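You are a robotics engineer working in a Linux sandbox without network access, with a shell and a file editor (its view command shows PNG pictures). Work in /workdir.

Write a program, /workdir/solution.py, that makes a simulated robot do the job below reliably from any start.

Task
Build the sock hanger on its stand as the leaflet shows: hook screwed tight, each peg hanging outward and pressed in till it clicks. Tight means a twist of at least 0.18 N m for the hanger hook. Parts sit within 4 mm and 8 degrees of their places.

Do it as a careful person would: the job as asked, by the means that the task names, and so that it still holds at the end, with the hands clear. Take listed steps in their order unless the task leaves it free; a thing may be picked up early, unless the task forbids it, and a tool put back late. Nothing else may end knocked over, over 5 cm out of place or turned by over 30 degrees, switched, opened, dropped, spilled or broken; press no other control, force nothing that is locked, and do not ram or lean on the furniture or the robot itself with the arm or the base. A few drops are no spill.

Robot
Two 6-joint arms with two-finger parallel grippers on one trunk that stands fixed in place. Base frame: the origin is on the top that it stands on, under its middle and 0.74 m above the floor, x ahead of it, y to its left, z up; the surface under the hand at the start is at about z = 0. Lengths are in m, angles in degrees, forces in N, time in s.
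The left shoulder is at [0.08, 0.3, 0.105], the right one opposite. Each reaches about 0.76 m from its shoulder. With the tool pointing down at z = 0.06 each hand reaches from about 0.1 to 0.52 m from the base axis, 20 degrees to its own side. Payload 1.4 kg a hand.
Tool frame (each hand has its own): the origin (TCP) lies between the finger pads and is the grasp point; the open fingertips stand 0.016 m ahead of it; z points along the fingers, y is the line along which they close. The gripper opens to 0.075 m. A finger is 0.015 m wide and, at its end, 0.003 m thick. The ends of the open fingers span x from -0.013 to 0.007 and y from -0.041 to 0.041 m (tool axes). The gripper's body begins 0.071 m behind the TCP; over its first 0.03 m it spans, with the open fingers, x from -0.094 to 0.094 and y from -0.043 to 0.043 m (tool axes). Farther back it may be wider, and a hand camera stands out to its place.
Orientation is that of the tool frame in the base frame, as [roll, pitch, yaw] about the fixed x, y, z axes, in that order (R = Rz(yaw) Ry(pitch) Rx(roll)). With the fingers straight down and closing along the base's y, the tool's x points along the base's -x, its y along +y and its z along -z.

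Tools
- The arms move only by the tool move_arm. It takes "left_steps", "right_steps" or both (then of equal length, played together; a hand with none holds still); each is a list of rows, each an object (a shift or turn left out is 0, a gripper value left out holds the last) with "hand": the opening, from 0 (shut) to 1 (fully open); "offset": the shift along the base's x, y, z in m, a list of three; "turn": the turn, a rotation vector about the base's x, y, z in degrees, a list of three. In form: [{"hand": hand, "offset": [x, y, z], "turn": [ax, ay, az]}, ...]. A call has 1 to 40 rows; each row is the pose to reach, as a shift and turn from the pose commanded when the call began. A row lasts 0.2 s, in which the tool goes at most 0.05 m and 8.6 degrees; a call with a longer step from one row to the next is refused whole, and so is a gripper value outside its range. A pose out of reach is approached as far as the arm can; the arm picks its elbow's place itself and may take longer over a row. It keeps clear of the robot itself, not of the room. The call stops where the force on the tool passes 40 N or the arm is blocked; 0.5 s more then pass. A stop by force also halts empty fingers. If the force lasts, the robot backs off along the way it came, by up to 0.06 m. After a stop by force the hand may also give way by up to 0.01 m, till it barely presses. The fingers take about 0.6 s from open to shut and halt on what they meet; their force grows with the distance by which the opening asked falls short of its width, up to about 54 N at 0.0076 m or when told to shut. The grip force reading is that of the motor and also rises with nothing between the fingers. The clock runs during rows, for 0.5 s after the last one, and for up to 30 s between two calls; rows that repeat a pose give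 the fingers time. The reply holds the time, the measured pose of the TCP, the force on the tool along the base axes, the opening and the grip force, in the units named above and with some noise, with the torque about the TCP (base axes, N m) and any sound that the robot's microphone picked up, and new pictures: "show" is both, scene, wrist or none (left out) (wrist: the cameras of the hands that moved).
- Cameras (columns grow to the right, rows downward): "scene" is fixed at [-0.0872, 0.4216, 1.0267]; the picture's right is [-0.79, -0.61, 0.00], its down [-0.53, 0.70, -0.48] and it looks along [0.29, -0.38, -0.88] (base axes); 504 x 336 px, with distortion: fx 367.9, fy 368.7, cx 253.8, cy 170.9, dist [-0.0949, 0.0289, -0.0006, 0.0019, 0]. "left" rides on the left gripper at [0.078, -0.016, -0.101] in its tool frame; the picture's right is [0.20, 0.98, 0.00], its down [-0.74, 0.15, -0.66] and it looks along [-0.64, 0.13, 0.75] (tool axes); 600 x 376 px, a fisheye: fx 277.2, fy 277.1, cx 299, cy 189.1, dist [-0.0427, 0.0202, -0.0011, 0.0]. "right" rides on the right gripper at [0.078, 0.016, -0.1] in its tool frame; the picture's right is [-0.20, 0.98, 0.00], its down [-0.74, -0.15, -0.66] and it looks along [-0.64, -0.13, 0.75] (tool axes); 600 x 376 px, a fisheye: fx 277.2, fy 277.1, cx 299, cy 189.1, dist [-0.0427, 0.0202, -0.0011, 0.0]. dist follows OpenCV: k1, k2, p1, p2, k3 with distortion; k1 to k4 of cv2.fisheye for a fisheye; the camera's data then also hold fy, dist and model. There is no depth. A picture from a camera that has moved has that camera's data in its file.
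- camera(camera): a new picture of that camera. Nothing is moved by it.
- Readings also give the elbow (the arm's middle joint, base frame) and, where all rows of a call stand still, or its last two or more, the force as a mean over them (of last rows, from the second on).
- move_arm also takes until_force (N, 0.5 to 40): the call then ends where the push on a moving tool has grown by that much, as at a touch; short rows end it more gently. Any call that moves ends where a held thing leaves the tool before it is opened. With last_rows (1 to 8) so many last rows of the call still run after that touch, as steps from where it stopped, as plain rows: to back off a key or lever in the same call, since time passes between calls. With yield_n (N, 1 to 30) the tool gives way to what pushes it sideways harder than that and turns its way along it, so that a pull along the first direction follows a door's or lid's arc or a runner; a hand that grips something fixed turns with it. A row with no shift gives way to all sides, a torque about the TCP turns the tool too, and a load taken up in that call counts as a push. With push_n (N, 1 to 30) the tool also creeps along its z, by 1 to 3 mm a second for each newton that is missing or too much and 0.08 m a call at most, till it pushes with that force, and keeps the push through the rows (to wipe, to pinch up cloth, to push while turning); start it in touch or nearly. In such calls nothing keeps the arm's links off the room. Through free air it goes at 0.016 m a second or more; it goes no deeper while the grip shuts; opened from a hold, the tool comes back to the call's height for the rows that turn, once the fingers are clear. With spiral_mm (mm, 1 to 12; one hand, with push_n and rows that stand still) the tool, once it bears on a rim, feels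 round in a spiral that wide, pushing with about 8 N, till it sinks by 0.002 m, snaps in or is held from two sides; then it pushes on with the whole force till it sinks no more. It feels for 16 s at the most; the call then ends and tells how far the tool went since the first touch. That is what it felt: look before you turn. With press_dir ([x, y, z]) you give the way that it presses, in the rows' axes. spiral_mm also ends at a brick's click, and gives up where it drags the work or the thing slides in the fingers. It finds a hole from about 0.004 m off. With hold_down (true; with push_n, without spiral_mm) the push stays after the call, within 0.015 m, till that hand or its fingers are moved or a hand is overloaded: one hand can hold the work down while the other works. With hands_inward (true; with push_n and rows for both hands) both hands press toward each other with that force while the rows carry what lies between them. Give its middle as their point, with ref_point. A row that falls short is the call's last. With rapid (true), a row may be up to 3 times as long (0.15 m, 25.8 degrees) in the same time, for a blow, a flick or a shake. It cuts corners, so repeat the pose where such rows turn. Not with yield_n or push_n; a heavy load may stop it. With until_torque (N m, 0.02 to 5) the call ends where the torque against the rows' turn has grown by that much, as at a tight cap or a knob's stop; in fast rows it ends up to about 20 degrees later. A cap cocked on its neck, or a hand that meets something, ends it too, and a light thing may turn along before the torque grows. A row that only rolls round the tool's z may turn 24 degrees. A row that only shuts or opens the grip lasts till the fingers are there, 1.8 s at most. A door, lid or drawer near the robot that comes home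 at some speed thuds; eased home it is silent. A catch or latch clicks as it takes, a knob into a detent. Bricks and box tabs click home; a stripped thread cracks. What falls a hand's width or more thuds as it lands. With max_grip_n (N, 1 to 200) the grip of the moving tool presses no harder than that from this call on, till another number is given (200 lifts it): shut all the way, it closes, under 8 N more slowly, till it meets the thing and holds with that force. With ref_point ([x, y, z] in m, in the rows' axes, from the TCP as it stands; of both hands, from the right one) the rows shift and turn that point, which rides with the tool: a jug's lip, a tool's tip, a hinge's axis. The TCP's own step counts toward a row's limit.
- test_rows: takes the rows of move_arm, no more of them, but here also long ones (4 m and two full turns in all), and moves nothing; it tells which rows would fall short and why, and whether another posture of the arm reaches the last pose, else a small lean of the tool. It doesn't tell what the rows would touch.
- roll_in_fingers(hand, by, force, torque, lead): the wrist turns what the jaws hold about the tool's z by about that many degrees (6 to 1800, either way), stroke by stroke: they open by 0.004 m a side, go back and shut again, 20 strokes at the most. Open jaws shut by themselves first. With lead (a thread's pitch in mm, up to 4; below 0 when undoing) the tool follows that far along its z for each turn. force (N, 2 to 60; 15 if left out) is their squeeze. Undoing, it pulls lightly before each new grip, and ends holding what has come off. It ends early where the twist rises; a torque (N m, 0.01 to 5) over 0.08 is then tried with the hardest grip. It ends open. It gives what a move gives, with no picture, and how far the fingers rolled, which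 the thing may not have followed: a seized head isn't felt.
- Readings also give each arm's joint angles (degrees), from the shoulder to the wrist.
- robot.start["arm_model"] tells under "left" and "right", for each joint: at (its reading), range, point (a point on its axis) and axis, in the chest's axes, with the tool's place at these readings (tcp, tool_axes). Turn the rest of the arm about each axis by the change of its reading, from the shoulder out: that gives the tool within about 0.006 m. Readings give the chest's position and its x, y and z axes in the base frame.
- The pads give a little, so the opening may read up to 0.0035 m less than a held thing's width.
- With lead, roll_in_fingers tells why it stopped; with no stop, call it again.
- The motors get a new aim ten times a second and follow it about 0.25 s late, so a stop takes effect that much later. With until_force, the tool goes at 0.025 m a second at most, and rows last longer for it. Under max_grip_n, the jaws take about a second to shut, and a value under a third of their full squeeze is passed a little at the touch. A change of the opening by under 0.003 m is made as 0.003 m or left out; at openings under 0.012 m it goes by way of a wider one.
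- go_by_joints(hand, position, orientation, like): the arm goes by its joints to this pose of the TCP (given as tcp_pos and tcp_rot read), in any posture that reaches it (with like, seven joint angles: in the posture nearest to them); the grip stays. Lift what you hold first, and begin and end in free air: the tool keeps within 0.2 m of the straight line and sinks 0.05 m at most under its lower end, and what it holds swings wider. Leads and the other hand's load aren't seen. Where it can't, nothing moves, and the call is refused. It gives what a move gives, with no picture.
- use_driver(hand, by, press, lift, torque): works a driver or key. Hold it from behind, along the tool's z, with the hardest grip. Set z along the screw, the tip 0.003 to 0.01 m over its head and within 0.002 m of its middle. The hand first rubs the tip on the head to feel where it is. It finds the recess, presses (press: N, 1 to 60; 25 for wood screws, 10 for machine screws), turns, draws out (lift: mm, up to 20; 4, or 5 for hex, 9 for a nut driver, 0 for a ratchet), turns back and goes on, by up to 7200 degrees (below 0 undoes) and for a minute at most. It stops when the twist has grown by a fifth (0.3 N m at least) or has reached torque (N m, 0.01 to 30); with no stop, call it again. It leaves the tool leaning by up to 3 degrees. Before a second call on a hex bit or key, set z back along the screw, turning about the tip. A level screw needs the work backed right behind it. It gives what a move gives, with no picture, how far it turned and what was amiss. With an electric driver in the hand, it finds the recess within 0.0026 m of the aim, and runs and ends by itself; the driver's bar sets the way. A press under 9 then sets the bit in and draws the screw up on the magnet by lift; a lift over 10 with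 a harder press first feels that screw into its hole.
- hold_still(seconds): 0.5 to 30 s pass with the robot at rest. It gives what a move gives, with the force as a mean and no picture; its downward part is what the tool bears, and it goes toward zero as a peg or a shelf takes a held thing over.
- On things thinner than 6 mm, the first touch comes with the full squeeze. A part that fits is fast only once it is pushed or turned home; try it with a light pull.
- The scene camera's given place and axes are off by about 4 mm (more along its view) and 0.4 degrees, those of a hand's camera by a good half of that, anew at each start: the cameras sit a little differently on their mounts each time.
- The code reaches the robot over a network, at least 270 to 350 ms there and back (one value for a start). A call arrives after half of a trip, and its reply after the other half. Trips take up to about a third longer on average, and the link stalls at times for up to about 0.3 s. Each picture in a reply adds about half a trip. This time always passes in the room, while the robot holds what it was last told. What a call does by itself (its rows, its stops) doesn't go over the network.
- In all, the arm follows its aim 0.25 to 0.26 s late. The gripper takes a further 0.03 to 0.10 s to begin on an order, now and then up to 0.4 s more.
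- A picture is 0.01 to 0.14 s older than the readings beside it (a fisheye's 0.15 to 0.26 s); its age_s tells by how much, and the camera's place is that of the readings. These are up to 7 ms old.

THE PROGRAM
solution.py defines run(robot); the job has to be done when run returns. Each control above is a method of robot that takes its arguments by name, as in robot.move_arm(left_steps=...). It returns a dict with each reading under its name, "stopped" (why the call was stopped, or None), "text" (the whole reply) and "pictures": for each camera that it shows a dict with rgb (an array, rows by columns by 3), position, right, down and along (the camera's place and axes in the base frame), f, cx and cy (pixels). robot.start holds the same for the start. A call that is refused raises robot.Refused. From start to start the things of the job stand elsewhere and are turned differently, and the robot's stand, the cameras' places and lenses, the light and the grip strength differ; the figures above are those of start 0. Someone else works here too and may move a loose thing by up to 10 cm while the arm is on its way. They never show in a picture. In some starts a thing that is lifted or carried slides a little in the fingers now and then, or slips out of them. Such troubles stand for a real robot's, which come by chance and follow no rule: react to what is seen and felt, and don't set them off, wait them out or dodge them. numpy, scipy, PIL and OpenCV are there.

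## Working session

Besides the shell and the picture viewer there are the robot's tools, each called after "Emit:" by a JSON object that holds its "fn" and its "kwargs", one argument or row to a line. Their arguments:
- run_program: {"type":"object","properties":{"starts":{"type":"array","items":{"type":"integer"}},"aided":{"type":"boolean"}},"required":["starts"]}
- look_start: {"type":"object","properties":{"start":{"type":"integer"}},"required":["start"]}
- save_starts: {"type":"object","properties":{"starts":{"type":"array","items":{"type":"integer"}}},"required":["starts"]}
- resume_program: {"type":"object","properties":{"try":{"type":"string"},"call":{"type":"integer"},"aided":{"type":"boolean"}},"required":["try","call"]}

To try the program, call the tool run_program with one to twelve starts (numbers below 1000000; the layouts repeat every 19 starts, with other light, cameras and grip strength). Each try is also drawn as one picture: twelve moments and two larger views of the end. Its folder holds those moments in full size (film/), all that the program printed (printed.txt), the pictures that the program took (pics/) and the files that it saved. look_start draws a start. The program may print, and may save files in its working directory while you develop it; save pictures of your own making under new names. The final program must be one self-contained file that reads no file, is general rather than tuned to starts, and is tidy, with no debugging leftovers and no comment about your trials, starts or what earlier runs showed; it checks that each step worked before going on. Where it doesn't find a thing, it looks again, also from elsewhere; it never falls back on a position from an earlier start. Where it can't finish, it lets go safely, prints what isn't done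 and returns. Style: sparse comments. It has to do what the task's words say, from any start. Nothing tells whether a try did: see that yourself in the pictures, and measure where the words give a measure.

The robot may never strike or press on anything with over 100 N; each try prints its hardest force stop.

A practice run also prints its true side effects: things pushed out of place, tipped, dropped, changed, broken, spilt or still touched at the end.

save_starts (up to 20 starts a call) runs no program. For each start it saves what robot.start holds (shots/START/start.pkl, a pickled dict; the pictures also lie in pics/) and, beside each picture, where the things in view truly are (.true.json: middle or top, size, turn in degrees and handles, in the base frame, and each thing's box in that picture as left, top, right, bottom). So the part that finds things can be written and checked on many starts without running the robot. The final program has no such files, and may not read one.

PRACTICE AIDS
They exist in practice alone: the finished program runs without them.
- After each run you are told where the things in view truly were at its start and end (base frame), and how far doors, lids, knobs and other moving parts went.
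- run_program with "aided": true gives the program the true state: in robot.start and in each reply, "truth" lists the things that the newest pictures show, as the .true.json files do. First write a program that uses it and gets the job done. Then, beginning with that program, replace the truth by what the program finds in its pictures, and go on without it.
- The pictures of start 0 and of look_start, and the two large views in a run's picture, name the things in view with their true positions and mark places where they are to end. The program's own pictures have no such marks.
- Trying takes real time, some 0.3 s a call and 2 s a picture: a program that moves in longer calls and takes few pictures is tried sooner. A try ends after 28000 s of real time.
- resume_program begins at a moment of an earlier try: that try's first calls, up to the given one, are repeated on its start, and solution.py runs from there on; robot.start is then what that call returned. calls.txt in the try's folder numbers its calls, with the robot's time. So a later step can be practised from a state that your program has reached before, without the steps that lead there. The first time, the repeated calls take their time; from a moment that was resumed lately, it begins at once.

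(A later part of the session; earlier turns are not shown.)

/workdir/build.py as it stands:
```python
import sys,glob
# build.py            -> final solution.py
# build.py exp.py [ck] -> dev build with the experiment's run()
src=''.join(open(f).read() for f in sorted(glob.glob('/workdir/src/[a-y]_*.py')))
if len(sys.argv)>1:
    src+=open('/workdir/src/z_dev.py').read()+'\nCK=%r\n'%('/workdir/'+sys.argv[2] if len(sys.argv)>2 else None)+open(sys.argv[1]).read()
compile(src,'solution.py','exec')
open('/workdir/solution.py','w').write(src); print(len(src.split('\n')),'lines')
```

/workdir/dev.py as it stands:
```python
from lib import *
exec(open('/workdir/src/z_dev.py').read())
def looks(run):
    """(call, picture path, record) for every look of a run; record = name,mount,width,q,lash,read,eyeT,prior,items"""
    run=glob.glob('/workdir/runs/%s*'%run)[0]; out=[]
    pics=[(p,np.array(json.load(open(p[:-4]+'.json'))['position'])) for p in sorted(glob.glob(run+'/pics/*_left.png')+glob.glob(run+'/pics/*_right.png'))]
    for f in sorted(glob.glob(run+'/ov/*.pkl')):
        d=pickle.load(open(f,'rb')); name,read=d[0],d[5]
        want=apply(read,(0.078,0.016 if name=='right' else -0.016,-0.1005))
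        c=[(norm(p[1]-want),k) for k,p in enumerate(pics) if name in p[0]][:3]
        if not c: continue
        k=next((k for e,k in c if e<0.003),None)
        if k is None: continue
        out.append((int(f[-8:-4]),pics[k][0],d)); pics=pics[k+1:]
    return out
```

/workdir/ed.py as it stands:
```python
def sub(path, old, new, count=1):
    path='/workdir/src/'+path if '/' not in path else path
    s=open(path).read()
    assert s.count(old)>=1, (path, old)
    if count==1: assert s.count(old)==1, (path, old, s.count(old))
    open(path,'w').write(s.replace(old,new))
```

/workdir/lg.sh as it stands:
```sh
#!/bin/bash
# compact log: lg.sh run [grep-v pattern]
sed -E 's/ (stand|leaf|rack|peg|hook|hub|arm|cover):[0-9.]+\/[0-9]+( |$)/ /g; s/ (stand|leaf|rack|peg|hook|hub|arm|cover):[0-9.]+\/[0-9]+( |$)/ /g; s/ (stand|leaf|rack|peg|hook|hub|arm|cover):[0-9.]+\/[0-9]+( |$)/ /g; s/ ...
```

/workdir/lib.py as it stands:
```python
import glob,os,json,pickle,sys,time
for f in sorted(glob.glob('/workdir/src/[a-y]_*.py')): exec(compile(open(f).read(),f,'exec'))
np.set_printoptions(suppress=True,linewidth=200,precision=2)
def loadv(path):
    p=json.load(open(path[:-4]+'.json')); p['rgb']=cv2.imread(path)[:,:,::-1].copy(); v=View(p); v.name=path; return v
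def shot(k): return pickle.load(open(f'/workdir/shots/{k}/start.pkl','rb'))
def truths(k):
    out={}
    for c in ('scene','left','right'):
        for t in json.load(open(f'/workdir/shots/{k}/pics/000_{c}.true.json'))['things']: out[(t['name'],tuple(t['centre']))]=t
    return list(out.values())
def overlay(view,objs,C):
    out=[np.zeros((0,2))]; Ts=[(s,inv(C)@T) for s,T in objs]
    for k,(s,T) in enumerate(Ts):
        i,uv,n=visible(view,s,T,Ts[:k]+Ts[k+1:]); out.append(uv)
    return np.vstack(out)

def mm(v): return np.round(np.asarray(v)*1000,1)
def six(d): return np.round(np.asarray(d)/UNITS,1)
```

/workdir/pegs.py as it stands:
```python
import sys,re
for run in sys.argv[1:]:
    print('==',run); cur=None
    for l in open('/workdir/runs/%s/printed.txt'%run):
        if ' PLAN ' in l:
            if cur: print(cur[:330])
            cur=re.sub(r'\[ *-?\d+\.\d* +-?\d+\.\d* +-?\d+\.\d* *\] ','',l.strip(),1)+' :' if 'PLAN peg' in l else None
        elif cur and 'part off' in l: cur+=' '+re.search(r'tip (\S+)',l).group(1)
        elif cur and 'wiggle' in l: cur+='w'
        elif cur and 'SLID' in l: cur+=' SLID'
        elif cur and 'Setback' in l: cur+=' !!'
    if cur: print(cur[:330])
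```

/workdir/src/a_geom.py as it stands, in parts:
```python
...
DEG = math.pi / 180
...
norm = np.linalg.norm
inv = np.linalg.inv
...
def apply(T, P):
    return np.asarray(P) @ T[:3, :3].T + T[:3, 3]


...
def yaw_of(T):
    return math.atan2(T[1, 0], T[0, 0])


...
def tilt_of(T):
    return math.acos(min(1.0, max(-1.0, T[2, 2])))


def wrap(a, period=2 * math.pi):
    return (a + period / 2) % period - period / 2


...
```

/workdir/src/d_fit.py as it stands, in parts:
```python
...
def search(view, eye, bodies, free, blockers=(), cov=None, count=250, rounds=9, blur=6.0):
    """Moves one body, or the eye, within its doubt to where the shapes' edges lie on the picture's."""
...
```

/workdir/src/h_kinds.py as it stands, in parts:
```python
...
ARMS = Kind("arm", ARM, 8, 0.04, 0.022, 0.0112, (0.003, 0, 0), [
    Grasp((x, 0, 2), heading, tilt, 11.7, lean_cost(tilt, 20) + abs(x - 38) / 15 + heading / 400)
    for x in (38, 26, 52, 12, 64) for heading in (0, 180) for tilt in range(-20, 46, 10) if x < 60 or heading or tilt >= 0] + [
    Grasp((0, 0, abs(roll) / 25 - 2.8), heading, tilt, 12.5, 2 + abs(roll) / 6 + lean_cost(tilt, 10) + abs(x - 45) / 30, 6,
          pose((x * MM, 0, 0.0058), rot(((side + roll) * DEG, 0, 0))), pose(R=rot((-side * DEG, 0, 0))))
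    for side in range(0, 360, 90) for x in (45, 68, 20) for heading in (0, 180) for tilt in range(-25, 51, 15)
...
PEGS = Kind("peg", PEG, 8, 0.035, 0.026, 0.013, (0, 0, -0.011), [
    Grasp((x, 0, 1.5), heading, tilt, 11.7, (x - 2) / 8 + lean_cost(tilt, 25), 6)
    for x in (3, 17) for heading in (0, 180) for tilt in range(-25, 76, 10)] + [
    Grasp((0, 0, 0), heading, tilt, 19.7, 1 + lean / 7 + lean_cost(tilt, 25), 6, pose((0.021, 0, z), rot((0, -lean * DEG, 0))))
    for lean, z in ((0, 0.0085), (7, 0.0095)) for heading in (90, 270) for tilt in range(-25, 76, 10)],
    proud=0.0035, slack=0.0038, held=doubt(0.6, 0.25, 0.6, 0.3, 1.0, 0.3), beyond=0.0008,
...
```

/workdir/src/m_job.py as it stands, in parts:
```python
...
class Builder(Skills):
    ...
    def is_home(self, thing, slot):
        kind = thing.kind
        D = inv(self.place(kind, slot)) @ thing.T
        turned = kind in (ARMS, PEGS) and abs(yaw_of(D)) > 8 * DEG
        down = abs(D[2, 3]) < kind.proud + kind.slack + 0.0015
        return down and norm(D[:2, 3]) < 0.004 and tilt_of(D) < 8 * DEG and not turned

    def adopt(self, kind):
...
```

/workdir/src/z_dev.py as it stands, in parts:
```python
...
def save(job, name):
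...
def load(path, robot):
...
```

```bash
cd /workdir && cat > t64.py <<'EOF'
from dev import *
import re,sys
class R: 
    Refused=Exception; start={}; last={}
for run in sorted(glob.glob('runs/02[6-9]*')+glob.glob('runs/03*')):
    txt=open(run+'/printed.txt').read()
    a=re.search(r'\[(\d+)\] CHECKPOINT pressing',txt); b=re.findall(r'\[(\d+)\] CHECKPOINT end',txt)
    if not a or not b: continue
    print(run)
    for n in (int(a.group(1)),int(b[-1])):
        try: job=load(run+'/ck_%04d.pkl'%n,R())
        except Exception as e: print('  ',e); continue
        f=job.filled; s=job.world.stand.T
        try:
            print('   peg-arm',[round(wrap(yaw_of(f[PEGS,k].T)-yaw_of(f[ARMS,k].T))/DEG,1) for k in range(8)],' peg-stand',[round(wrap(yaw_of(f[PEGS,k].T)-yaw_of(s),45*DEG)/DEG,1) for k in range(8)])
        except KeyError: print('   incomplete')
EOF
python3 t64.py 2>&1 | sed 's/np.float64//g'
```

```text
runs/026_start66
   peg-arm [-1.5, 1.1, -0.8, -3.0, -1.0, -0.2, -2.6, 0.5]  peg-stand [-1.8, 2.6, 0.2, -2.0, -0.4, 0.8, -2.7, 0.1]
   peg-arm [-0.6, 0.1, -1.2, -1.7, -1.8, -0.8, -0.5, -0.1]  peg-stand [-0.2, 2.3, 0.3, -0.3, -1.0, -0.8, -1.0, -0.5]
runs/028_start5927
   peg-arm [-0.1, 0.1, 0.0, -0.9, -0.2, 0.2, -0.5, -0.6]  peg-stand [-0.8, -0.1, -0.7, -1.1, -1.0, -0.5, -1.0, -1.4]
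   peg-arm [-0.4, 0.1, -0.6, -0.9, -1.1, -0.6, -0.4, 0.1]  peg-stand [-0.2, -0.0, -0.1, 0.0, -0.9, -0.5, -0.3, -0.1]
runs/029_start5726
   peg-arm [0.4, 0.2, -0.6, -3.3, -1.8, -1.3, 2.7, -0.4]  peg-stand [0.9, -0.7, -1.4, -2.6, -2.3, -2.4, 1.4, -0.4]
   peg-arm [1.2, -0.5, -0.4, -1.6, -1.3, -1.2, 2.5, 0.6]  peg-stand [1.7, -0.3, 0.2, -1.4, -1.7, -1.6, 1.4, 1.0]
runs/029_start7621
   peg-arm [-0.1, -0.6, -0.6, -0.7, -0.9, 0.3, 1.0, 1.0]  peg-stand [1.9, 2.0, 1.4, 1.0, 0.5, 2.3, 2.4, 2.6]
   incomplete
runs/031_start6330
   peg-arm [-0.9, 3.3, -1.8, -1.4, -0.9, -1.1, -1.8, 0.6]  peg-stand [-1.1, 3.0, -4.4, -2.7, -1.1, -1.5, -2.0, -1.1]
   peg-arm [-1.1, 2.3, -1.8, -0.7, -1.2, 0.3, -0.8, 2.1]  peg-stand [-0.1, 3.7, -2.5, -0.9, -0.6, 0.5, -0.2, 1.4]
runs/031_start7613
   peg-arm [-3.8, 0.8, -0.2, 0.6, 0.0, 0.6, -0.1, 0.1]  peg-stand [-3.8, 0.4, 0.2, 0.5, 0.7, 0.7, 0.3, -0.7]
   peg-arm [-2.2, -0.1, 0.1, -0.7, 0.4, 0.2, -0.4, 0.1]  peg-stand [-2.7, -0.3, 0.3, -0.2, 0.7, 1.0, -0.0, 0.1]
runs/032_start4756
   peg-arm [-0.7, -0.3, -5.3, -4.9, -5.8, 0.7, 0.4, 0.4]  peg-stand [1.1, 1.7, -2.5, -2.9, -4.1, 4.2, 2.2, 2.6]
   peg-arm [-0.9, -0.3, -5.7, -4.5, -6.1, 0.5, 0.5, -0.1]  peg-stand [-0.0, 0.5, -4.9, -4.1, -5.7, 2.1, 1.3, 1.0]
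runs/032_start8940
   peg-arm [1.3, -0.5, 0.0, 0.3, 0.1, 0.4, -5.5, 0.2]  peg-stand [3.8, 0.6, 2.1, 1.3, 1.7, 1.4, -1.8, 0.8]
   peg-arm [2.4, -0.8, -0.2, 0.0, 1.4, 0.7, -2.5, 0.6]  peg-stand [3.0, -1.3, 0.4, -0.3, 1.0, -0.4, -0.0, 0.3]
```

```bash
cd /workdir && ./lg.sh 032_start4756 | grep -E "HOME\? peg|PLAN peg|PRESS" | cut -c1-160; cat > t65.py <<'EOF'
from dev import *
import sys
run=sys.argv[1]; 
for f in sorted(glob.glob('runs/%s/ov/*.pkl'%run)):
    n=int(f[-8:-4])
    if not int(sys.argv[2])<=n<=int(sys.argv[3]): continue
    name,mount,w,q,lash,read,E,P,bs=pickle.load(open(f,'rb'))
    st=[b for b in bs if b[0]=='stand']
    if not st: continue
    S=st[0][1]; out={}
    for b in bs:
        if b[0] in('peg','arm') and b[5] and not b[2]:
            D=inv(S)@b[1]; p=apply(D,(0.09,0,0) if b[0]=='arm' else (0,0,0)); a=math.atan2(p[1],p[0]); k=round(a/(45*DEG))%8
            out.setdefault(k,{})[b[0]]='%s%.1f/%.1f(%.2f/%d)'%(b[0][0],wrap(a,45*DEG)/DEG,wrap(yaw_of(D),45*DEG)/DEG,b[3],b[4])
    print(n,name,' | '.join('%d: '%k+' '.join(v.values()) for k,v in sorted(out.items()) if 'peg' in v))
EOF
python3 t65.py 032_start4756 340 462 | cut -c1-260
```

```text
[285] PLAN peg [ 341.1 -296.3 42. ] right [0, 0, 0]/90/25 slot 4 
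[299] HOME? peg 4 [-0.6 -1.4 3.4 0.2 0.1 -0.6] True
[299] PLAN peg [ 343.3 -224.4 41.8] right [3, 0, 2]/180/25 slot 2 
[313] HOME? peg 2 [-1.5 0. 3.2 -0.2 0.8 0.5] True
[313] PLAN peg [ 441. -299.6 41.9] right [0, 0, 0]/90/25 slot 3 
[331] HOME? peg 3 [-0.1 -0.5 3.1 -0.1 0.1 0.8] True
[331] PLAN peg [ 292.9 -223.2 42. ] right [3, 0, 2]/180/25 slot 1 
[349] HOME? peg 1 [ 1.4 -0. 3.4 0. 0.6 -0.1] True
[349] PLAN peg [ 390.8 -298.1 42. ] right [0, 0, 0]/90/65 slot 5 
[408] HOME? peg 5 [-0.6 -4.5 3.3 0.7 0.3 -1. ] False
[408] HOME? peg 5 [-0.6 -4.5 3.3 0.7 0.3 -1. ] False
[408] PLAN peg [518.2 78.4 89.2] left [0, 0, 0]/270/55 slot 7 
[422] HOME? peg 7 [-0.2 0.7 2.7 -0.8 -0.6 3.2] True
[422] PLAN peg [ 392.9 -226.3 42. ] right [0, 0, 0]/90/65 slot 5 
[463] HOME? peg 5 [ 0.3 -2.4 2.8 -0.7 -0. -1. ] True
[463] PLAN peg [253.6 70.3 88.7] left [3, 0, 2]/180/25 slot 0 
[478] HOME? peg 0 [ 0.1 0.2 2.8 -0. 0.9 -0.1] True
[478] PLAN peg [ 442.9 -227.8 41.9] right [3, 0, 2]/180/25 slot 1 
[493] HOME? peg 1 [ 1. -0.5 3.1 0.1 0.9 0.2] True
[493] PLAN peg [378.7 210.1 88.3] left [0, 0, 0]/270/25 slot 6 
[518] HOME? peg 6 [-0.6 0.8 3.1 -0.2 -0.4 2. ] True
[518] PLAN peg [253.4 74.3 88.4] left [3, 0, 2]/180/25 slot 7 
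[531] HOME? peg 7 [ 0.6 0.2 2.8 0.1 0.3 -0.6] True
[531] PLAN peg [ 290.4 -294.9 42. ] right [3, 0, 2]/180/25 slot 1 
[549] HOME? peg 1 [ 2.2 -0.4 3.7 0. 0.3 -0.3] True
[549] PRESS left {0: '[0, 0, 0]/180/10', 1: '[0, 0, 0]/150/30', 6: '[0, 0, 0]/300/20', 7: '[0, 0, 0]/240/10'} hold [ 11.2 -37.9 119.2] 106 60
[555] HOME? peg 6 [-0.2 0.3 3.1 -0. -0.4 0.4] True
[564] PRESSED 6 True
[565] HOME? peg 7 [-0. 0.6 3.2 -0. 0.3 -0.3] True
[574] PRESSED 7 True
[575] HOME? peg 0 [ 0.4 0.1 3.3 0. 0.5 -1. ] True
[584] PRESSED 0 True
[585] HOME? peg 1 [ 0.7 -0.2 2.9 0. 0.6 -0.1] True
[595] PRESSED 1 True
[598] PRESS right {2: '[0, 0, 0]/180/10', 3: '[0, 0, 0]/120/20', 4: '[0, 0, 0]/120/30'} hold [ 9.3 38.8 119.2] -104 60
[605] HOME? peg 2 [-0.5 0.4 3.2 0. 0.4 -5.7] True
[615] PRESSED 2 True
[616] HOME? peg 3 [-0.1 0. 2.4 0.7 0.4 -3.4] True
[625] PRESSED 3 True
[626] HOME? peg 4 [ 0.7 -0.9 2.8 0.6 0.1 -5.9] True
[638] PRESSED 4 True
[641] PRESS left {5: '[0, 0, 0]/300/30'} hold [-33.3 -19.7 120.9] 31 50
[648] HOME? peg 5 [ 0.5 0.4 2.5 -0.1 -0.7 0.5] True
[659] PRESSED 5 True
340 right 5: p-0.7/0.3(0.74/357) a-0.1/0.5(0.82/118) | 6: p-0.9/0.4(0.71/288) a-0.2/-0.2(0.72/121) | 7: p-0.3/-0.5(0.00/0) a0.1/-0.1(0.00/0)
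345 right 5: p-0.7/0.4(0.70/360) a-0.0/0.5(0.78/112) | 6: p-0.9/0.1(0.70/277) a-0.2/-0.2(0.74/111) | 7: p-0.4/-0.6(0.00/0) a0.0/-0.2(0.00/0)
346 right 5: p-0.8/0.3(0.68/360) a0.0/0.7(0.78/109) | 6: p-1.0/-0.0(0.67/273) a-0.3/-0.3(0.76/105) | 7: p-0.5/-0.7(0.00/0) a-0.1/-0.2(0.00/0)
349 right 5: p-0.8/0.1(0.75/356) a0.1/0.7(0.80/114) | 6: p-1.0/-0.2(0.74/300) a-0.3/-0.3(0.72/113) | 7: p-0.5/-0.6(0.00/0) a-0.1/-0.2(0.72/8)
350 right 6: p-1.0/-0.2(0.00/0) a-0.3/-0.3(0.00/0) | 7: p-0.6/-0.5(0.73/255) a-0.1/-0.2(0.74/18)
358 right 4: p-2.2/-1.7(0.00/0) a-2.2/-1.6(0.00/0) | 7: p-1.6/-0.7(0.78/76) a-1.0/-1.2(0.83/17)
359 right 4: p-2.2/-1.6(0.00/0) a-2.2/-1.5(0.00/0) | 7: p-1.4/-1.8(0.40/116) a-1.2/-1.3(0.55/45)
365 right 4: p-2.5/-1.8(0.00/0) a-2.5/-1.8(0.00/0) | 7: p-1.4/-2.4(0.52/120) a-1.3/-1.6(0.61/11)
366 right 4: p-2.7/-2.0(0.00/0) a-2.7/-1.9(0.00/0) | 7: p-1.0/-4.2(0.62/115) a-1.2/-1.7(0.48/19)
367 right 4: p-2.6/-1.8(0.00/0) a-2.6/-1.7(0.00/0) | 7: p-0.8/-4.7(0.61/116) a-1.1/-1.5(0.63/35)
369 right 4: p-2.5/-1.7(0.00/0) a-2.5/-1.6(0.00/0) | 7: p-0.5/-5.2(0.63/90) a-1.0/-1.4(0.49/22)
372 right 4: p-2.5/-1.5(0.00/0) a-2.5/-1.4(0.00/0) | 7: p-0.3/-5.1(0.09/34) a-0.8/-1.2(0.85/5)
373 right 4: p-2.4/-1.5(0.00/0) a-2.4/-1.4(0.00/0) | 7: p-0.3/-5.0(0.01/34) a-0.7/-1.1(0.97/4)
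374 right 4: p-2.2/-1.2(0.00/0) a-2.2/-1.1(0.00/0) | 7: p0.1/-4.5(0.43/40) a-0.5/-1.0(0.96/7)
376 right 4: p-2.3/-1.1(0.00/0) a-2.3/-1.0(0.00/0) | 7: p0.2/-4.5(0.44/40) a-0.3/-0.7(0.36/16)
378 right 4: p-2.2/-1.2(0.00/0) a-2.2/-1.1(0.00/0) | 7: p0.1/-4.7(0.05/31) a-0.4/-0.9(0.69/2)
379 right 4: p-2.4/-1.5(0.00/0) a-2.4/-1.4(0.00/0) | 7: p-0.1/-4.9(0.03/33) a-0.6/-1.1(0.85/4)
380 right 4: p-1.7/-0.7(0.00/0) a-1.7/-0.6(0.00/0) | 7: p0.6/-3.8(0.79/36) a-0.2/-0.5(0.50/2)
382 right 4: p-2.0/-0.9(0.00/0) a-2.0/-0.8(0.00/0) | 7: p0.5/-4.1(0.47/39) a-0.2/-0.5(0.39/17)
383 right 4: p-1.9/-0.9(0.00/0) a-1.9/-0.8(0.00/0) | 7: p0.7/-3.9(0.96/38) a-0.1/-0.6(0.72/8)
384 right 4: p-1.9/-0.9(0.00/0) a-1.9/-0.8(0.00/0) | 7: p0.8/-3.7(0.93/38) a-0.2/-0.6(0.64/7)
385 right 4: p-1.7/-0.7(0.00/0) a-1.7/-0.6(0.00/0) | 7: p0.8/-2.8(0.94/69) a0.1/-0.3(0.72/9)
387 right 4: p-2.1/-1.0(0.00/0) a-2.0/-0.9(0.00/0) | 7: p0.7/-3.0(0.85/34) a-0.2/-0.7(0.46/5)
393 right 4: p-1.0/-0.0(0.00/0) a-1.0/0.1(0.00/0) | 7: p1.6/-2.0(0.03/46) a0.9/0.5(0.49/8)
394 right 4: p-1.2/-0.2(0.00/0) a-1.2/-0.1(0.00/0) | 7: p1.5/-2.1(0.07/34) a0.8/0.2(1.00/3)
395 right 4: p-1.3/-0.4(0.00/0) a-1.3/-0.3(0.00/0) | 7: p1.0/-2.6(0.87/34) a0.3/-0.1(0.78/4)
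397 right 4: p-1.5/-0.6(0.00/0) a-1.5/-0.5(0.00/0) | 7: p1.2/-3.6(0.80/110) a0.2/-0.4(0.56/40)
402 right 4: p-1.1/-0.0(0.00/0) a-1.1/0.0(0.00/0) | 7: p1.5/-3.6(0.94/71) a0.6/0.1(0.37/25)
403 right 4: p-1.3/-0.3(0.00/0) a-1.3/-0.2(0.00/0) | 7: p1.5/-3.5(0.94/69) a0.5/-0.1(0.38/25)
404 right 4: p-1.3/-0.2(0.00/0) a-1.3/-0.1(0.00/0) | 7: p1.4/-3.2(0.11/154) a0.8/0.0(0.53/16)
405 right 4: p-1.0/0.2(0.00/0) a-1.0/0.2(0.00/0) | 7: p2.3/-3.1(0.06/156) a1.4/-0.2(0.55/21)
408 right 4: p0.0/0.2(0.00/0) a-0.0/0.3(0.00/0) | 7: p1.2/-2.6(0.38/75) a1.2/1.8(0.85/41)
410 left 4: p-1.4/-1.2(0.00/0) a-1.4/-1.1(0.00/0) | 5: p-1.3/-0.4(0.00/38) a-0.4/0.1(0.00/0) | 6: p-1.2/-0.8(0.30/236) a-0.3/-0.1(0.73/144) | 7: p0.2/-4.3(0.67/280) a-0.1/0.6(0.76/165)
412 left 4: p0.2/0.7(0.00/0) a0.2/0.8(0.00/0) | 5: p0.4/1.5(0.00/0) a1.3/2.0(0.00/0) | 6: p0.6/1.2(0.47/209) a1.4/1.4(0.73/97) | 7: p2.3/-2.5(0.40/247) a1.8/2.2(0.72/139)
416 left 6: p2.3/2.8(0.00/0) a3.1/3.0(0.00/0) | 7: p3.7/-0.8(0.00/0) a3.3/3.8(0.00/0)
417 left 6: p2.0/2.7(0.00/0) a2.8/2.9(0.00/0) | 7: p3.5/-0.9(0.00/0) a3.1/3.7(0.00/0)
418 left 6: p2.2/2.7(0.00/0) a3.0/2.9(0.00/0) | 7: p3.6/-0.9(0.00/0) a3.2/3.8(0.00/0)
419 left 6: p2.0/2.7(0.00/0) a2.8/2.8(0.00/0) | 7: p3.4/-0.9(0.00/0) a3.0/3.7(0.00/0)
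422 left 6: p2.0/2.6(0.00/0) a2.8/2.8(0.00/0) | 7: p3.4/-1.0(0.00/0) a3.0/3.6(0.00/0)
424 right 6: p2.2/2.4(0.30/268) a2.8/2.8(0.00/5) | 7: p3.5/-1.2(0.68/277) a3.0/3.6(0.70/22)
426 right 6: p1.6/0.6(0.70/245) a2.8/2.8(0.00/12) | 7: p3.5/-1.5(0.67/293) a2.9/3.6(0.70/49)
430 right 2: p1.9/5.5(0.51/202) a1.5/2.1(0.67/59) | 4: p1.8/1.9(0.00/0) a1.8/2.0(0.00/0) | 7: p3.2/-1.7(0.32/40) a2.6/3.4(0.00/11)
431 right 2: p2.0/5.6(0.33/67) a1.5/2.2(0.30/6) | 4: p2.0/2.0(0.00/0) a1.9/2.1(0.00/0) | 7: p3.3/-1.5(0.03/43) a2.7/3.5(0.00/18)
435 right 2: p2.5/6.2(0.40/173) a2.1/2.7(0.69/36) | 4: p2.3/2.5(0.00/0) a2.2/2.5(0.00/0) | 7: p3.8/-1.1(0.04/35) a3.2/4.0(0.00/5)
436 right 2: p3.1/6.6(0.48/131) a2.6/3.1(0.60/18) | 4: p2.6/2.9(0.00/0) a2.6/3.0(0.00/0) | 7: p4.3/-0.7(0.06/36) a3.7/4.4(0.00/14)
437 right 2: p3.1/6.9(0.40/155) a2.7/3.4(0.83/38) | 4: p2.8/3.2(0.00/0) a2.7/3.2(0.00/0) | 7: p4.8/-0.2(0.08/35) a4.2/4.7(0.00/6)
439 right 2: p3.3/7.0(0.46/107) a2.7/3.3(0.52/23) | 4: p2.6/3.2(0.00/0) a2.6/3.3(0.00/0) | 7: p4.9/-0.3(0.16/32) a4.3/4.7(0.00/14)
445 right 2: p3.1/7.0(0.45/163) a2.6/3.3(0.82/39) | 4: p2.5/3.1(0.00/0) a2.5/3.2(0.00/0) | 7: p4.9/-0.2(0.11/34) a4.2/4.6(0.00/5)
446 right 2: p3.1/7.2(0.48/162) a2.7/3.3(0.82/37) | 4: p2.5/3.2(0.00/0) a2.5/3.2(0.00/0) | 7: p4.7/-0.7(0.09/32) a4.3/4.7(0.00/6)
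447 right 2: p3.4/7.6(0.41/146) a2.9/3.4(0.73/31) | 4: p2.6/3.3(0.00/0) a2.6/3.4(0.00/0) | 7: p5.0/-0.2(0.06/35) a4.4/4.8(0.00/6)
449 right 2: p3.6/7.7(0.45/101) a3.1/3.6(0.43/20) | 4: p2.7/3.6(0.00/0) a2.7/3.6(0.00/0) | 7: p5.3/-0.1(0.11/32) a4.7/5.1(0.00/14)
452 right 2: p3.2/7.7(0.48/172) a2.8/3.3(0.75/39) | 4: p2.5/3.3(0.00/0) a2.5/3.4(0.00/0) | 7: p5.1/-0.3(0.11/32) a4.4/4.8(0.00/3)
453 right 2: p2.9/8.1(0.39/158) a2.6/3.2(0.75/39) | 4: p2.4/3.2(0.00/0) a2.4/3.3(0.00/0) | 7: p5.0/-0.5(0.09/33) a4.5/4.7(0.00/4)
454 right 2: p3.1/8.2(0.48/171) a2.9/3.3(0.78/39) | 4: p2.5/3.3(0.00/0) a2.5/3.4(0.00/0) | 7: p4.9/-0.4(0.08/32) a4.5/4.8(0.00/4)
456 right 2: p3.2/8.5(0.00/0) a3.0/3.6(0.00/0) | 4: p2.6/3.6(0.00/0) a2.6/3.6(0.00/0) | 7: p5.6/-0.1(0.08/90) a5.0/5.1(0.00/18)
458 right 2: p3.1/8.6(0.51/172) a2.9/3.4(0.75/33) | 4: p2.5/3.4(0.00/0) a2.5/3.4(0.00/0) | 7: p5.3/-0.1(0.11/35) a4.6/4.9(0.00/6)
459 right 2: p2.9/8.6(0.48/111) a2.7/3.2(0.45/11) | 4: p2.2/3.1(0.00/0) a2.2/3.2(0.00/0) | 7: p5.0/-0.4(0.03/46) a4.4/4.6(0.00/8)
460 right 2: p2.8/8.5(0.42/107) a2.6/3.1(0.00/0) | 4: p2.1/3.0(0.00/0) a2.1/3.1(0.00/0) | 7: p4.8/-0.7(0.09/63) a4.2/4.5(0.00/3)
```

```bash
cd /workdir && cat > _e.py <<'EOF'
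from ed import sub
sub('m_job.py', """        return down and norm(D[:2, 3]) < 0.004 and tilt_of(D) < 8 * DEG and not turned
""", """        near = norm(D[:2, 3]) < (0.006 if kind is PEGS else 0.004)  # a peg can't stand that low unless its pin is in
        return down and near and tilt_of(D) < 8 * DEG and not turned
""")
EOF
python3 _e.py && python3 build.py exp/e6.py && python3 undef.py; python3 -c "print(6335%19, 7934%19)"; timeout 300 python3 mock.py 6 2>&1 | grep -E "RESULT|Setback|Error" | head
```

```text
2653 lines
undefined set()
unknown attrs set()
unused {'state', 'truth', 'CK'}
8 11
RESULT 6 [] 448 calls 834.8000000000001 s 64
```

Emit:
{"fn": "run_program", "kwargs": {
  "starts": [6335,7934]
}}

```text
start 6335: the program ran to its end; ended at 1470 s after 577 calls; force stops 0; side effects: none; picture: runs/033_start6335/film.png
truly, at the start (base frame, m): hanger hub middle [0.271, -0.454, 0.031], turned -53.0 degrees; hub cover middle [0.412, -0.425, 0.009], turned -79.0 degrees; hanger arm middle [0.243, 0.273, 0.008], turned -121.0 degrees; hanger arm middle [0.337, 0.256, 0.008], turned -85.0 degrees; hanger arm middle [0.396, 0.292, 0.008], turned -82.0 degrees; hanger arm middle [0.479, 0.209, 0.008], turned -89.0 degrees; hanger arm middle [0.205, 0.395, 0.008], turned -91.0 degrees; hanger arm middle [0.305, 0.409, 0.008], turned -117.0 degrees; hanger arm middle [0.498, 0.427, 0.008], turned -83.0 degrees; hanger arm middle [0.414, 0.439, 0.008], turned -98.0 degrees; hanger hook middle [0.465, -0.238, 0.054], turned -83.0 degrees; sock peg middle [0.231, -0.221, 0.042], turned -83.0 degrees; sock peg middle [0.281, -0.215, 0.042], turned -83.0 degrees; sock peg middle [0.33, -0.209, 0.042], turned -83.0 degrees; sock peg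 middle [0.38, -0.203, 0.042], turned -83.0 degrees; sock peg middle [0.24, -0.293, 0.042], turned -83.0 degrees
truly, at the end (base frame, m): hanger hub middle [0.38, 0.07, 0.101], turned -1.0 degrees; hub cover middle [0.381, 0.069, 0.111], turned -30.0 degrees; hanger arm middle [0.327, 0.017, 0.097], turned -134.0 degrees; hanger arm middle [0.38, -0.005, 0.097], turned -90.0 degrees; hanger arm middle [0.433, 0.016, 0.097], turned -44.0 degrees; hanger arm middle [0.434, 0.123, 0.097], turned 46.0 degrees; hanger arm middle [0.327, 0.123, 0.097], turned 136.0 degrees; hanger arm middle [0.381, 0.145, 0.097], turned 91.0 degrees; hanger arm middle [0.456, 0.069, 0.097], turned 0.0 degrees; hanger arm middle [0.305, 0.07, 0.097], turned -179.0 degrees; hanger hook middle [0.381, 0.069, 0.166], turned -68.0 degrees; sock peg middle [0.288, -0.024, 0.087], turned -138.0 degrees; sock peg middle [0.38, 0.202, 0.087], turned 89.0 degrees; sock peg middle [0.473, 0.163, 0.087], turned 46.0 degrees; sock peg middle [0.38, -0.062, 0.087], turned -91.0 degrees; sock peg middle [0.249, 0.069, 0.087], turned -180.0 degrees
 right miss [-1.1 -0.8 -0.3] rot [ 0.2  0.2 -0.4] F [-0.1 -0.6  3.5]
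[561]    bear right miss [-0.9 -0.6 -1.5] rot [ 0.3  0.4 -0.6] F [-1.6 -1.8  5.6]
[562] look left eye [-0.2 -0.2 -0.4 -0.1 -0.1  0.3] stand:0.77/120 leaf:0.48/76 rack:0.78/456 hook:0.65/93 peg:0.85/10 peg:0.67/214 peg:0.66/309 cover:0.72/72 arm:0.81/163 arm:0.80/151 arm:0.69/144 hub:0.76/3 peg:0.74/320 0.4s
[562]    HOME? peg 7 [ 0.3  0.2  2.5  0.  -1.   3.2] True
[566]    bear left miss [1.4 0.6 2. ] rot [-0.1 -0.1  0.2] F [ 4.9 -2.1  2.1]
[567]    bear left miss [0.7 0.3 1.2] rot [-0.2 -0.4  0.6] F [ 5.5 -2.3  6.1]
[568]    bear left miss [ 0.8  1.5 -0.1] rot [-0.2  0.2  0.3] F [ 0.  -0.9  6.8]
[569]    bear left miss [ 0.3  1.5 -1.1] rot [-0.5 -0.1  0.4] F [ 5.4 -2.2 13.5]
[570]    bear left miss [-0.6  1.3 -2.4] rot [-0.2  0.4  0.3] F [ 0.3 -0.8 15.8]
[571]     move_arm stopped: None ['heard: snap']
[571]    bear left miss [-0.7  2.  -3.6] rot [-0.2  0.7  0.1] F [ 2.6 -1.2 18.6]
[573] look left eye [ 0.  -0.1 -0.3 -0.1  0.1  0.1] stand:0.84/123 leaf:0.50/78 rack:0.81/471 hook:0.69/89 peg:0.30/3 peg:0.69/221 peg:0.71/321 peg:0.68/309 cover:0.73/70 arm:0.81/161 arm:0.81/152 arm:0.72/146 hub:0.50/2 0.3s
[573] PRESSED 7 True
[576] CHECKPOINT straightening the hanger real 3638s sim 1462.3
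[576] SKEW -0.29 Mz 0.02
[577] CHECKPOINT end real 3650s sim 1469.8
[577] stand [379.   57.9   0. ] yaw -0.0 tilt 0.0
[577]    hook 0 [379.1  57.1 120.4] yaw -68.1 tilt 0.5
[577]    peg 4 [294.3 -27.5 105.9] yaw -138.1 tilt 0.1
[577]    peg 1 [379.5 177.7 105.9] yaw 88.8 tilt 0.5
[577]    peg 0 [465.  142.  105.4] yaw 46.2 tilt 0.7
[577]    peg 5 [378.1 -62.4 105.5] yaw -90.9 tilt 0.2
[577]    peg 3 [259.2  57.2 106. ] yaw -179.3 tilt 0.1
[577]    peg 2 [294.2 142.1 105.9] yaw 135.2 tilt 0.1
[577]    peg 7 [499.4  56.9 106.3] yaw 2.4 tilt 1.0
[577]    peg 6 [464.2 -27.8 105.8] yaw -44.5 tilt 0.2
[577]    cover 0 [379.8  56.9 102. ] yaw 44.0 tilt 0.1
[577]    arm 7 [409.   56.8  90. ] yaw -0.6 tilt 0.3
[577]    arm 6 [399.5  36.   89.9] yaw -44.7 tilt 1.0
[577]    arm 3 [350.2  58.4  90.1] yaw -179.4 tilt 0.6
[577]    arm 1 [380.3  87.6  90.1] yaw 90.0 tilt 1.1
[577]    arm 5 [378.4  28.3  90. ] yaw -90.0 tilt 1.5
[577]    arm 0 [401.3  77.1  90. ] yaw 45.4 tilt 1.3
[577]    arm 4 [357.9  37.   90.1] yaw -134.3 tilt 1.3
[577]    hub 0 [379.1  57.3  69.8] yaw 43.4 tilt 0.2
[577]    arm 2 [359.   79.2  90.2] yaw 135.3 tilt 1.1
The sock hanger is built: the hook took 0.51 N m, and 8 pegs were heard to click.

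start 7934: the program ran to its end; ended at 1533 s after 602 calls; force stops 0; side effects: none; picture: runs/033_start7934/film.png
truly, at the start (base frame, m): hanger hub middle [0.178, -0.422, 0.031], turned -99.0 degrees; hub cover middle [0.408, -0.488, 0.009], turned -95.0 degrees; hanger arm middle [0.25, 0.164, 0.008], turned -108.0 degrees; hanger arm middle [0.339, 0.244, 0.008], turned -100.0 degrees; hanger arm middle [0.406, 0.246, 0.008], turned -90.0 degrees; hanger arm middle [0.459, 0.178, 0.008], turned -81.0 degrees; hanger arm middle [0.176, 0.282, 0.008], turned -118.0 degrees; hanger arm middle [0.289, 0.382, 0.008], turned -120.0 degrees; hanger arm middle [0.395, 0.411, 0.008], turned -93.0 degrees; hanger arm middle [0.518, 0.386, 0.008], turned -104.0 degrees; hanger hook middle [0.417, -0.286, 0.054], turned -97.0 degrees; sock peg middle [0.194, -0.213, 0.042], turned -97.0 degrees; sock peg middle [0.293, -0.225, 0.042], turned -97.0 degrees; sock peg middle [0.343, -0.231, 0.042], turned -97.0 degrees; sock peg middle [0.235, -0.291, 0.042], turned -97.0 degrees; sock peg middle [0.285, -0.296, 0.042], turned -97.0 degrees
truly, at the end (base frame, m): hanger hub middle [0.38, 0.02, 0.101], turned -1.0 degrees; hub cover middle [0.38, 0.02, 0.111], turned -3.0 degrees; hanger arm middle [0.327, -0.033, 0.097], turned -134.0 degrees; hanger arm middle [0.38, -0.055, 0.097], turned -89.0 degrees; hanger arm middle [0.433, -0.033, 0.097], turned -44.0 degrees; hanger arm middle [0.455, 0.02, 0.097], turned 1.0 degrees; hanger arm middle [0.433, 0.073, 0.097], turned 46.0 degrees; hanger arm middle [0.305, 0.021, 0.097], turned -180.0 degrees; hanger arm middle [0.381, 0.095, 0.097], turned 89.0 degrees; hanger arm middle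 [0.327, 0.074, 0.097], turned 134.0 degrees; hanger hook middle [0.38, 0.019, 0.166], turned -71.0 degrees; sock peg middle [0.472, 0.113, 0.087], turned 44.0 degrees; sock peg middle [0.288, 0.115, 0.087], turned 133.0 degrees; sock peg middle [0.381, 0.151, 0.087], turned 90.0 degrees; sock peg middle [0.511, 0.021, 0.087], turned 0.0 degrees; sock peg middle [0.286, -0.073, 0.087], turned -138.0 degrees
 stand:0.83/122 leaf:0.49/114 rack:0.85/449 peg:0.84/124 peg:0.68/304 peg:0.78/267 peg:0.61/203 peg:0.66/249 cover:0.78/113 arm:0.71/141 arm:0.89/143 arm:0.85/130 arm:0.86/153 arm:0.84/149 hook:0.88/149 0.4s
[595]     move_arm stopped: None ['stops so far: 1']
[596]     move_arm stopped: None ['stops so far: 1']
[596] STROKE [8, 0, 68]/0/50 z 1.1
[597]     move_arm stopped: None ['stops so far: 1']
[597] look left eye [ 0.  -0.3  0.   0.  -0.  -0. ] stand:0.82/124 leaf:0.58/135 rack:0.84/452 hook:0.86/115 peg:0.93/78 peg:0.69/309 peg:0.75/261 peg:0.63/207 peg:0.66/243 cover:0.80/95 arm:0.73/141 arm:0.87/136 arm:0.86/90 arm:0.83/152 arm:0.81/148 0.4s
[597] SKEW 1.32 Mz -0.03
[597] SKEW 1.32 Mz -0.03
[598]     move_arm stopped: None ['stops so far: 1']
[598] look left eye [ 0.1  0.   0.1 -0.   0.   0. ] stand:0.83/126 leaf:0.58/139 rack:0.85/457 hook:0.88/115 peg:0.91/78 peg:0.72/306 peg:0.77/261 peg:0.64/205 peg:0.67/242 cover:0.79/96 arm:0.70/141 arm:0.87/135 arm:0.86/90 arm:0.82/150 arm:0.80/147 0.4s
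[598] SKEW 0.00 Mz 0.06
[598] SKEW 0.00 Mz 0.06
[598] SKEW 0.00 Mz 0.06
[599]     move_arm stopped: None ['stops so far: 1']
[600]     move_arm stopped: None ['stops so far: 1']
[601]     move_arm stopped: None ['stops so far: 1']
[602]     move_arm stopped: None ['stops so far: 1']
[602] CHECKPOINT end real 3791s sim 1532.9
[602] stand [381.4  26.5   0. ] yaw -0.2 tilt 0.0
[602]    hook 0 [381.   27.1 121.4] yaw -71.2 tilt 1.7
[602]    peg 6 [465.6 112.  105.5] yaw 44.6 tilt 0.6
[602]    peg 0 [297.1 112.6 106.3] yaw 132.2 tilt 0.3
[602]    peg 7 [383.  146.6 106.2] yaw 90.0 tilt 0.2
[602]    peg 5 [500.7  28.3 106. ] yaw -0.7 tilt 0.3
[602]    peg 2 [296.3 -57.6 106.2] yaw -137.7 tilt 0.6
[602]    peg 1 [260.9  26.8 106.5] yaw -179.5 tilt 0.2
[602]    peg 4 [465.6 -57.9 106.1] yaw -46.6 tilt 0.3
[602]    peg 3 [381.5 -92.8 106.4] yaw -90.1 tilt 0.5
[602]    hub 0 [380.8  26.3  70.2] yaw 134.5 tilt 0.3
[602]    cover 0 [381.3  26.4 102.4] yaw 74.4 tilt 0.1
[602]    arm 4 [400.8   5.6  90.3] yaw -44.4 tilt 1.4
[602]    arm 2 [360.1   6.5  90.3] yaw -134.4 tilt 1.4
[602]    arm 6 [402.2  46.4  90.2] yaw 45.7 tilt 0.9
[602]    arm 1 [351.6  27.5  90.3] yaw 179.8 tilt 0.2
[602]    arm 7 [381.9  56.8  90.5] yaw 89.1 tilt 0.9
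[602]    arm 0 [360.7  48.5  89.9] yaw 134.3 tilt 0.9
[602]    arm 5 [410.2  25.6  90.2] yaw 1.4 tilt 0.7
[602]    arm 3 [380.5  -2.4  90.2] yaw -89.1 tilt 1.4
The sock hanger is built: the hook took 0.43 N m, and 8 pegs were heard to click.
```

```bash
cd /workdir && for r in runs/033_*; do echo "== $r"; ./lg.sh $(basename $r) | grep -E "Setback|ROOM|CHECKPOINT|TIGHTEN|SET DOWN|LOSE|SLID|stopped in|snap|built|Not done|PRESS " | cut -c1-200; python3 pegs.py $(basename $r) 2>/dev/null; done
```

```text
== runs/033_start6335
[0] CHECKPOINT finding the parts real 0s sim 0.0
[19] ROOM before [535.3 104.8 0. ] yaw -4.2 tilt 0.0
[19] ROOM after [535.3 104.8 0. ] yaw -4.2 tilt 0.0
[19] CHECKPOINT placing hub(s) real 79s sim 71.3
[47] CHECKPOINT placing arm(s) real 183s sim 137.7
[86] SLID [ 0.7 -0.1 -3.9 0.1 -12. 0.1] 0.74
[176] CHECKPOINT placing cover(s) real 855s sim 446.5
[196] CHECKPOINT placing hook(s) real 956s sim 491.4
[209] CHECKPOINT tightening the hook real 1032s sim 522.8
[272] move_arm stopped: stopped in row 8 (right hand): the torque grew by the amount asked; the commanded pose is now the measured one ['stopped in row 8 (right hand): th
[278] TIGHTEN True
[282] CHECKPOINT placing peg(s) real 1665s sim 764.5
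[461] CHECKPOINT pressing peg(s) in real 2654s sim 1211.5
[461] PRESS left {0: '[0, 0, 0]/300/20', 1: '[0, 0, 0]/240/10', 2: '[0, 0, 0]/180/10', 3: '[0, 0, 0]/120/30'} hold [ 9.5 -38.6 119.7] 104 60
[476] move_arm stopped: None ['heard: snap']
[487] move_arm stopped: None ['heard: snap']
[498] move_arm stopped: None ['heard: snap']
[508] move_arm stopped: None ['heard: snap']
[513] PRESS right {4: '[0, 0, 0]/210/20', 5: '[0, 0, 0]/120/20', 6: '[0, 0, 0]/120/30'} hold [ 0.8 38.4 121.1] -91 50
[527] move_arm stopped: None ['heard: snap']
[538] move_arm stopped: None ['heard: snap']
[550] move_arm stopped: None ['heard: snap']
[555] PRESS left {7: '[0, 0, 0]/300/30'} hold [-33.3 -18.7 121. ] 29 50
[571] move_arm stopped: None ['heard: snap']
[576] CHECKPOINT straightening the hanger real 3638s sim 1462.3
[577] CHECKPOINT end real 3650s sim 1469.8
The sock hanger is built: the hook took 0.51 N m, and 8 pegs were heard to click.
== 033_start6335
[282] PLAN peg right [0, 0, 0]/90/25 slot 6 : 26.0 14.8 4.2
[294] PLAN peg right [3, 0, 2]/180/25 slot 4 : 25.1 17.5 8.6 4.2
[313] PLAN peg right [0, 0, 0]/90/25 slot 5 : 27.1 17.9 6.9 2.5
[327] PLAN peg right [3, 0, 2]/180/25 slot 3 : 26.6 16.7 5.7 1.9
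[341] PLAN peg right [0, 0, 0]/90/65 slot 7 : 27.6 18.8 8.4 2.6
[356] PLAN peg left [0, 0, 0]/270/65 slot 0 : 23.5 19.2 10.4 6.1 4.3
[373] PLAN peg right [0, 0, 0]/90/65 slot 7 : 25.1 16.8 6.2 2.9
[388] PLAN peg left [3, 0, 2]/180/25 slot 1 : 24.5 18.0 7.0 3.6
[405] PLAN peg right [3, 0, 2]/180/25 slot 3 : 27.0 19.2 11.6 12.5 18.5 6.4 3.2
[426] PLAN peg left [3, 0, 2]/180/25 slot 2 : 26.2 18.9 6.7 3.5
[443] PLAN peg right [3, 0, 2]/180/25 slot 3 : 24.7 17.7 5.2 2.7
== runs/033_start7934
[0] CHECKPOINT finding the parts real 0s sim 0.0
[19] ROOM before [528.4 -12.6 -0. ] yaw -6.5 tilt 0.0
[19] ROOM after [528.4 -12.6 -0. ] yaw -6.5 tilt 0.0
[19] CHECKPOINT placing hub(s) real 78s sim 72.1
[49] CHECKPOINT placing arm(s) real 187s sim 140.1
[173] CHECKPOINT placing cover(s) real 869s sim 455.4
[191] CHECKPOINT placing hook(s) real 975s sim 501.4
[208] CHECKPOINT tightening the hook real 1059s sim 537.6
[268] move_arm stopped: stopped in row 7 (right hand): the torque grew by the amount asked; the commanded pose is now the measured one ['stopped in row 7 (right hand): th
[275] TIGHTEN True
[279] CHECKPOINT placing peg(s) real 1619s sim 755.2
[490] CHECKPOINT pressing peg(s) in real 2866s sim 1297.8
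[490] PRESS left {0: '[0, 0, 0]/180/10', 1: '[0, 0, 0]/150/30', 6: '[0, 0, 0]/300/20', 7: '[0, 0, 0]/240/10'} hold [ 9.1 -39.1 119.6] 104 60
[504] move_arm stopped: None ['heard: snap']
[515] move_arm stopped: None ['heard: snap']
[525] move_arm stopped: None ['heard: snap']
[535] move_arm stopped: None ['heard: snap']
[540] PRESS right {2: '[0, 0, 0]/180/20', 3: '[0, 0, 0]/120/20', 4: '[0, 0, 0]/90/20', 5: '[0, 0, 0]/60/40'} hold [-11.3 39.2 117.7] -75 70
[556] move_arm stopped: None ['heard: snap']
[566] move_arm stopped: None ['heard: snap']
[577] move_arm stopped: None ['heard: snap']
[588] move_arm stopped: stopped in row 11 (right hand): the arm was blocked (hand on something outside); the commanded pose is now the measured one ['heard: snap', 'stops
Setback: the right arm was stopped: stopped in row 11 (right hand): the arm was blocked (hand on something outside); the commanded pose is now the measured one.
[592] CHECKPOINT straightening the hanger real 3729s sim 1503.1
[602] CHECKPOINT end real 3791s sim 1532.9
The sock hanger is built: the hook took 0.43 N m, and 8 pegs were heard to click.
== 033_start7934
[279] PLAN peg right [3, 0, 2]/180/25 slot 2 : 27.4 18.2 6.7 3.1
[294] PLAN peg right [0, 0, 0]/90/25 slot 4 : 27.0 12.0 8.8 3.9
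[308] PLAN peg right [0, 0, 0]/90/25 slot 3 : 28.4 18.1 8.8 2.3
[324] PLAN peg right [3, 0, 2]/180/25 slot 1 : 24.8 18.6 4.9
[337] PLAN peg right [0, 0, 0]/90/55 slot 5 : 26.5 18.8 12.0w 12.1w 5.2 2.4
[353] PLAN peg left [3, 0, 2]/180/25 slot 0 : 25.0 19.2 14.4 12.5 16.9 8.5 3.6
[377] PLAN peg right [3, 0, 2]/180/25 slot 1 : 25.8 18.0 7.4 2.9
[395] PLAN peg left [0, 0, 0]/270/25 slot 6 : 25.7 14.4 7.4 2.8
[412] PLAN peg left [0, 0, 0]/90/15 slot 0 : 23.2 17.0 7.1 2.2
[427] PLAN peg right [3, 0, 2]/180/25 slot 2 : 25.0 18.8 9.4 2.8
[441] PLAN peg left [3, 0, 2]/180/25 slot 7 : 26.5 17.4 13.8 12.5 18.1 8.8 3.5
[461] PLAN peg left [0, 0, 0]/90/25 slot 1 : 23.8 15.9 6.7 2.1
[474] PLAN peg right [0, 0, 0]/90/5 slot 2 : 24.9 19.0 5.8 2.0 !!
```

```bash
cd /workdir && python3 - <<'EOF'
from PIL import Image
a=[Image.open('runs/033_start%d/film.png'%s).crop((0,600,640,1000)) for s in (6335,7934)]
m=Image.new('RGB',(1280,400)); m.paste(a[0],(0,0)); m.paste(a[1],(640,0)); m=m.resize((1920,600),Image.LANCZOS); m.save('/tmp/m2.png')
EOF
```

```text
(no output)
```

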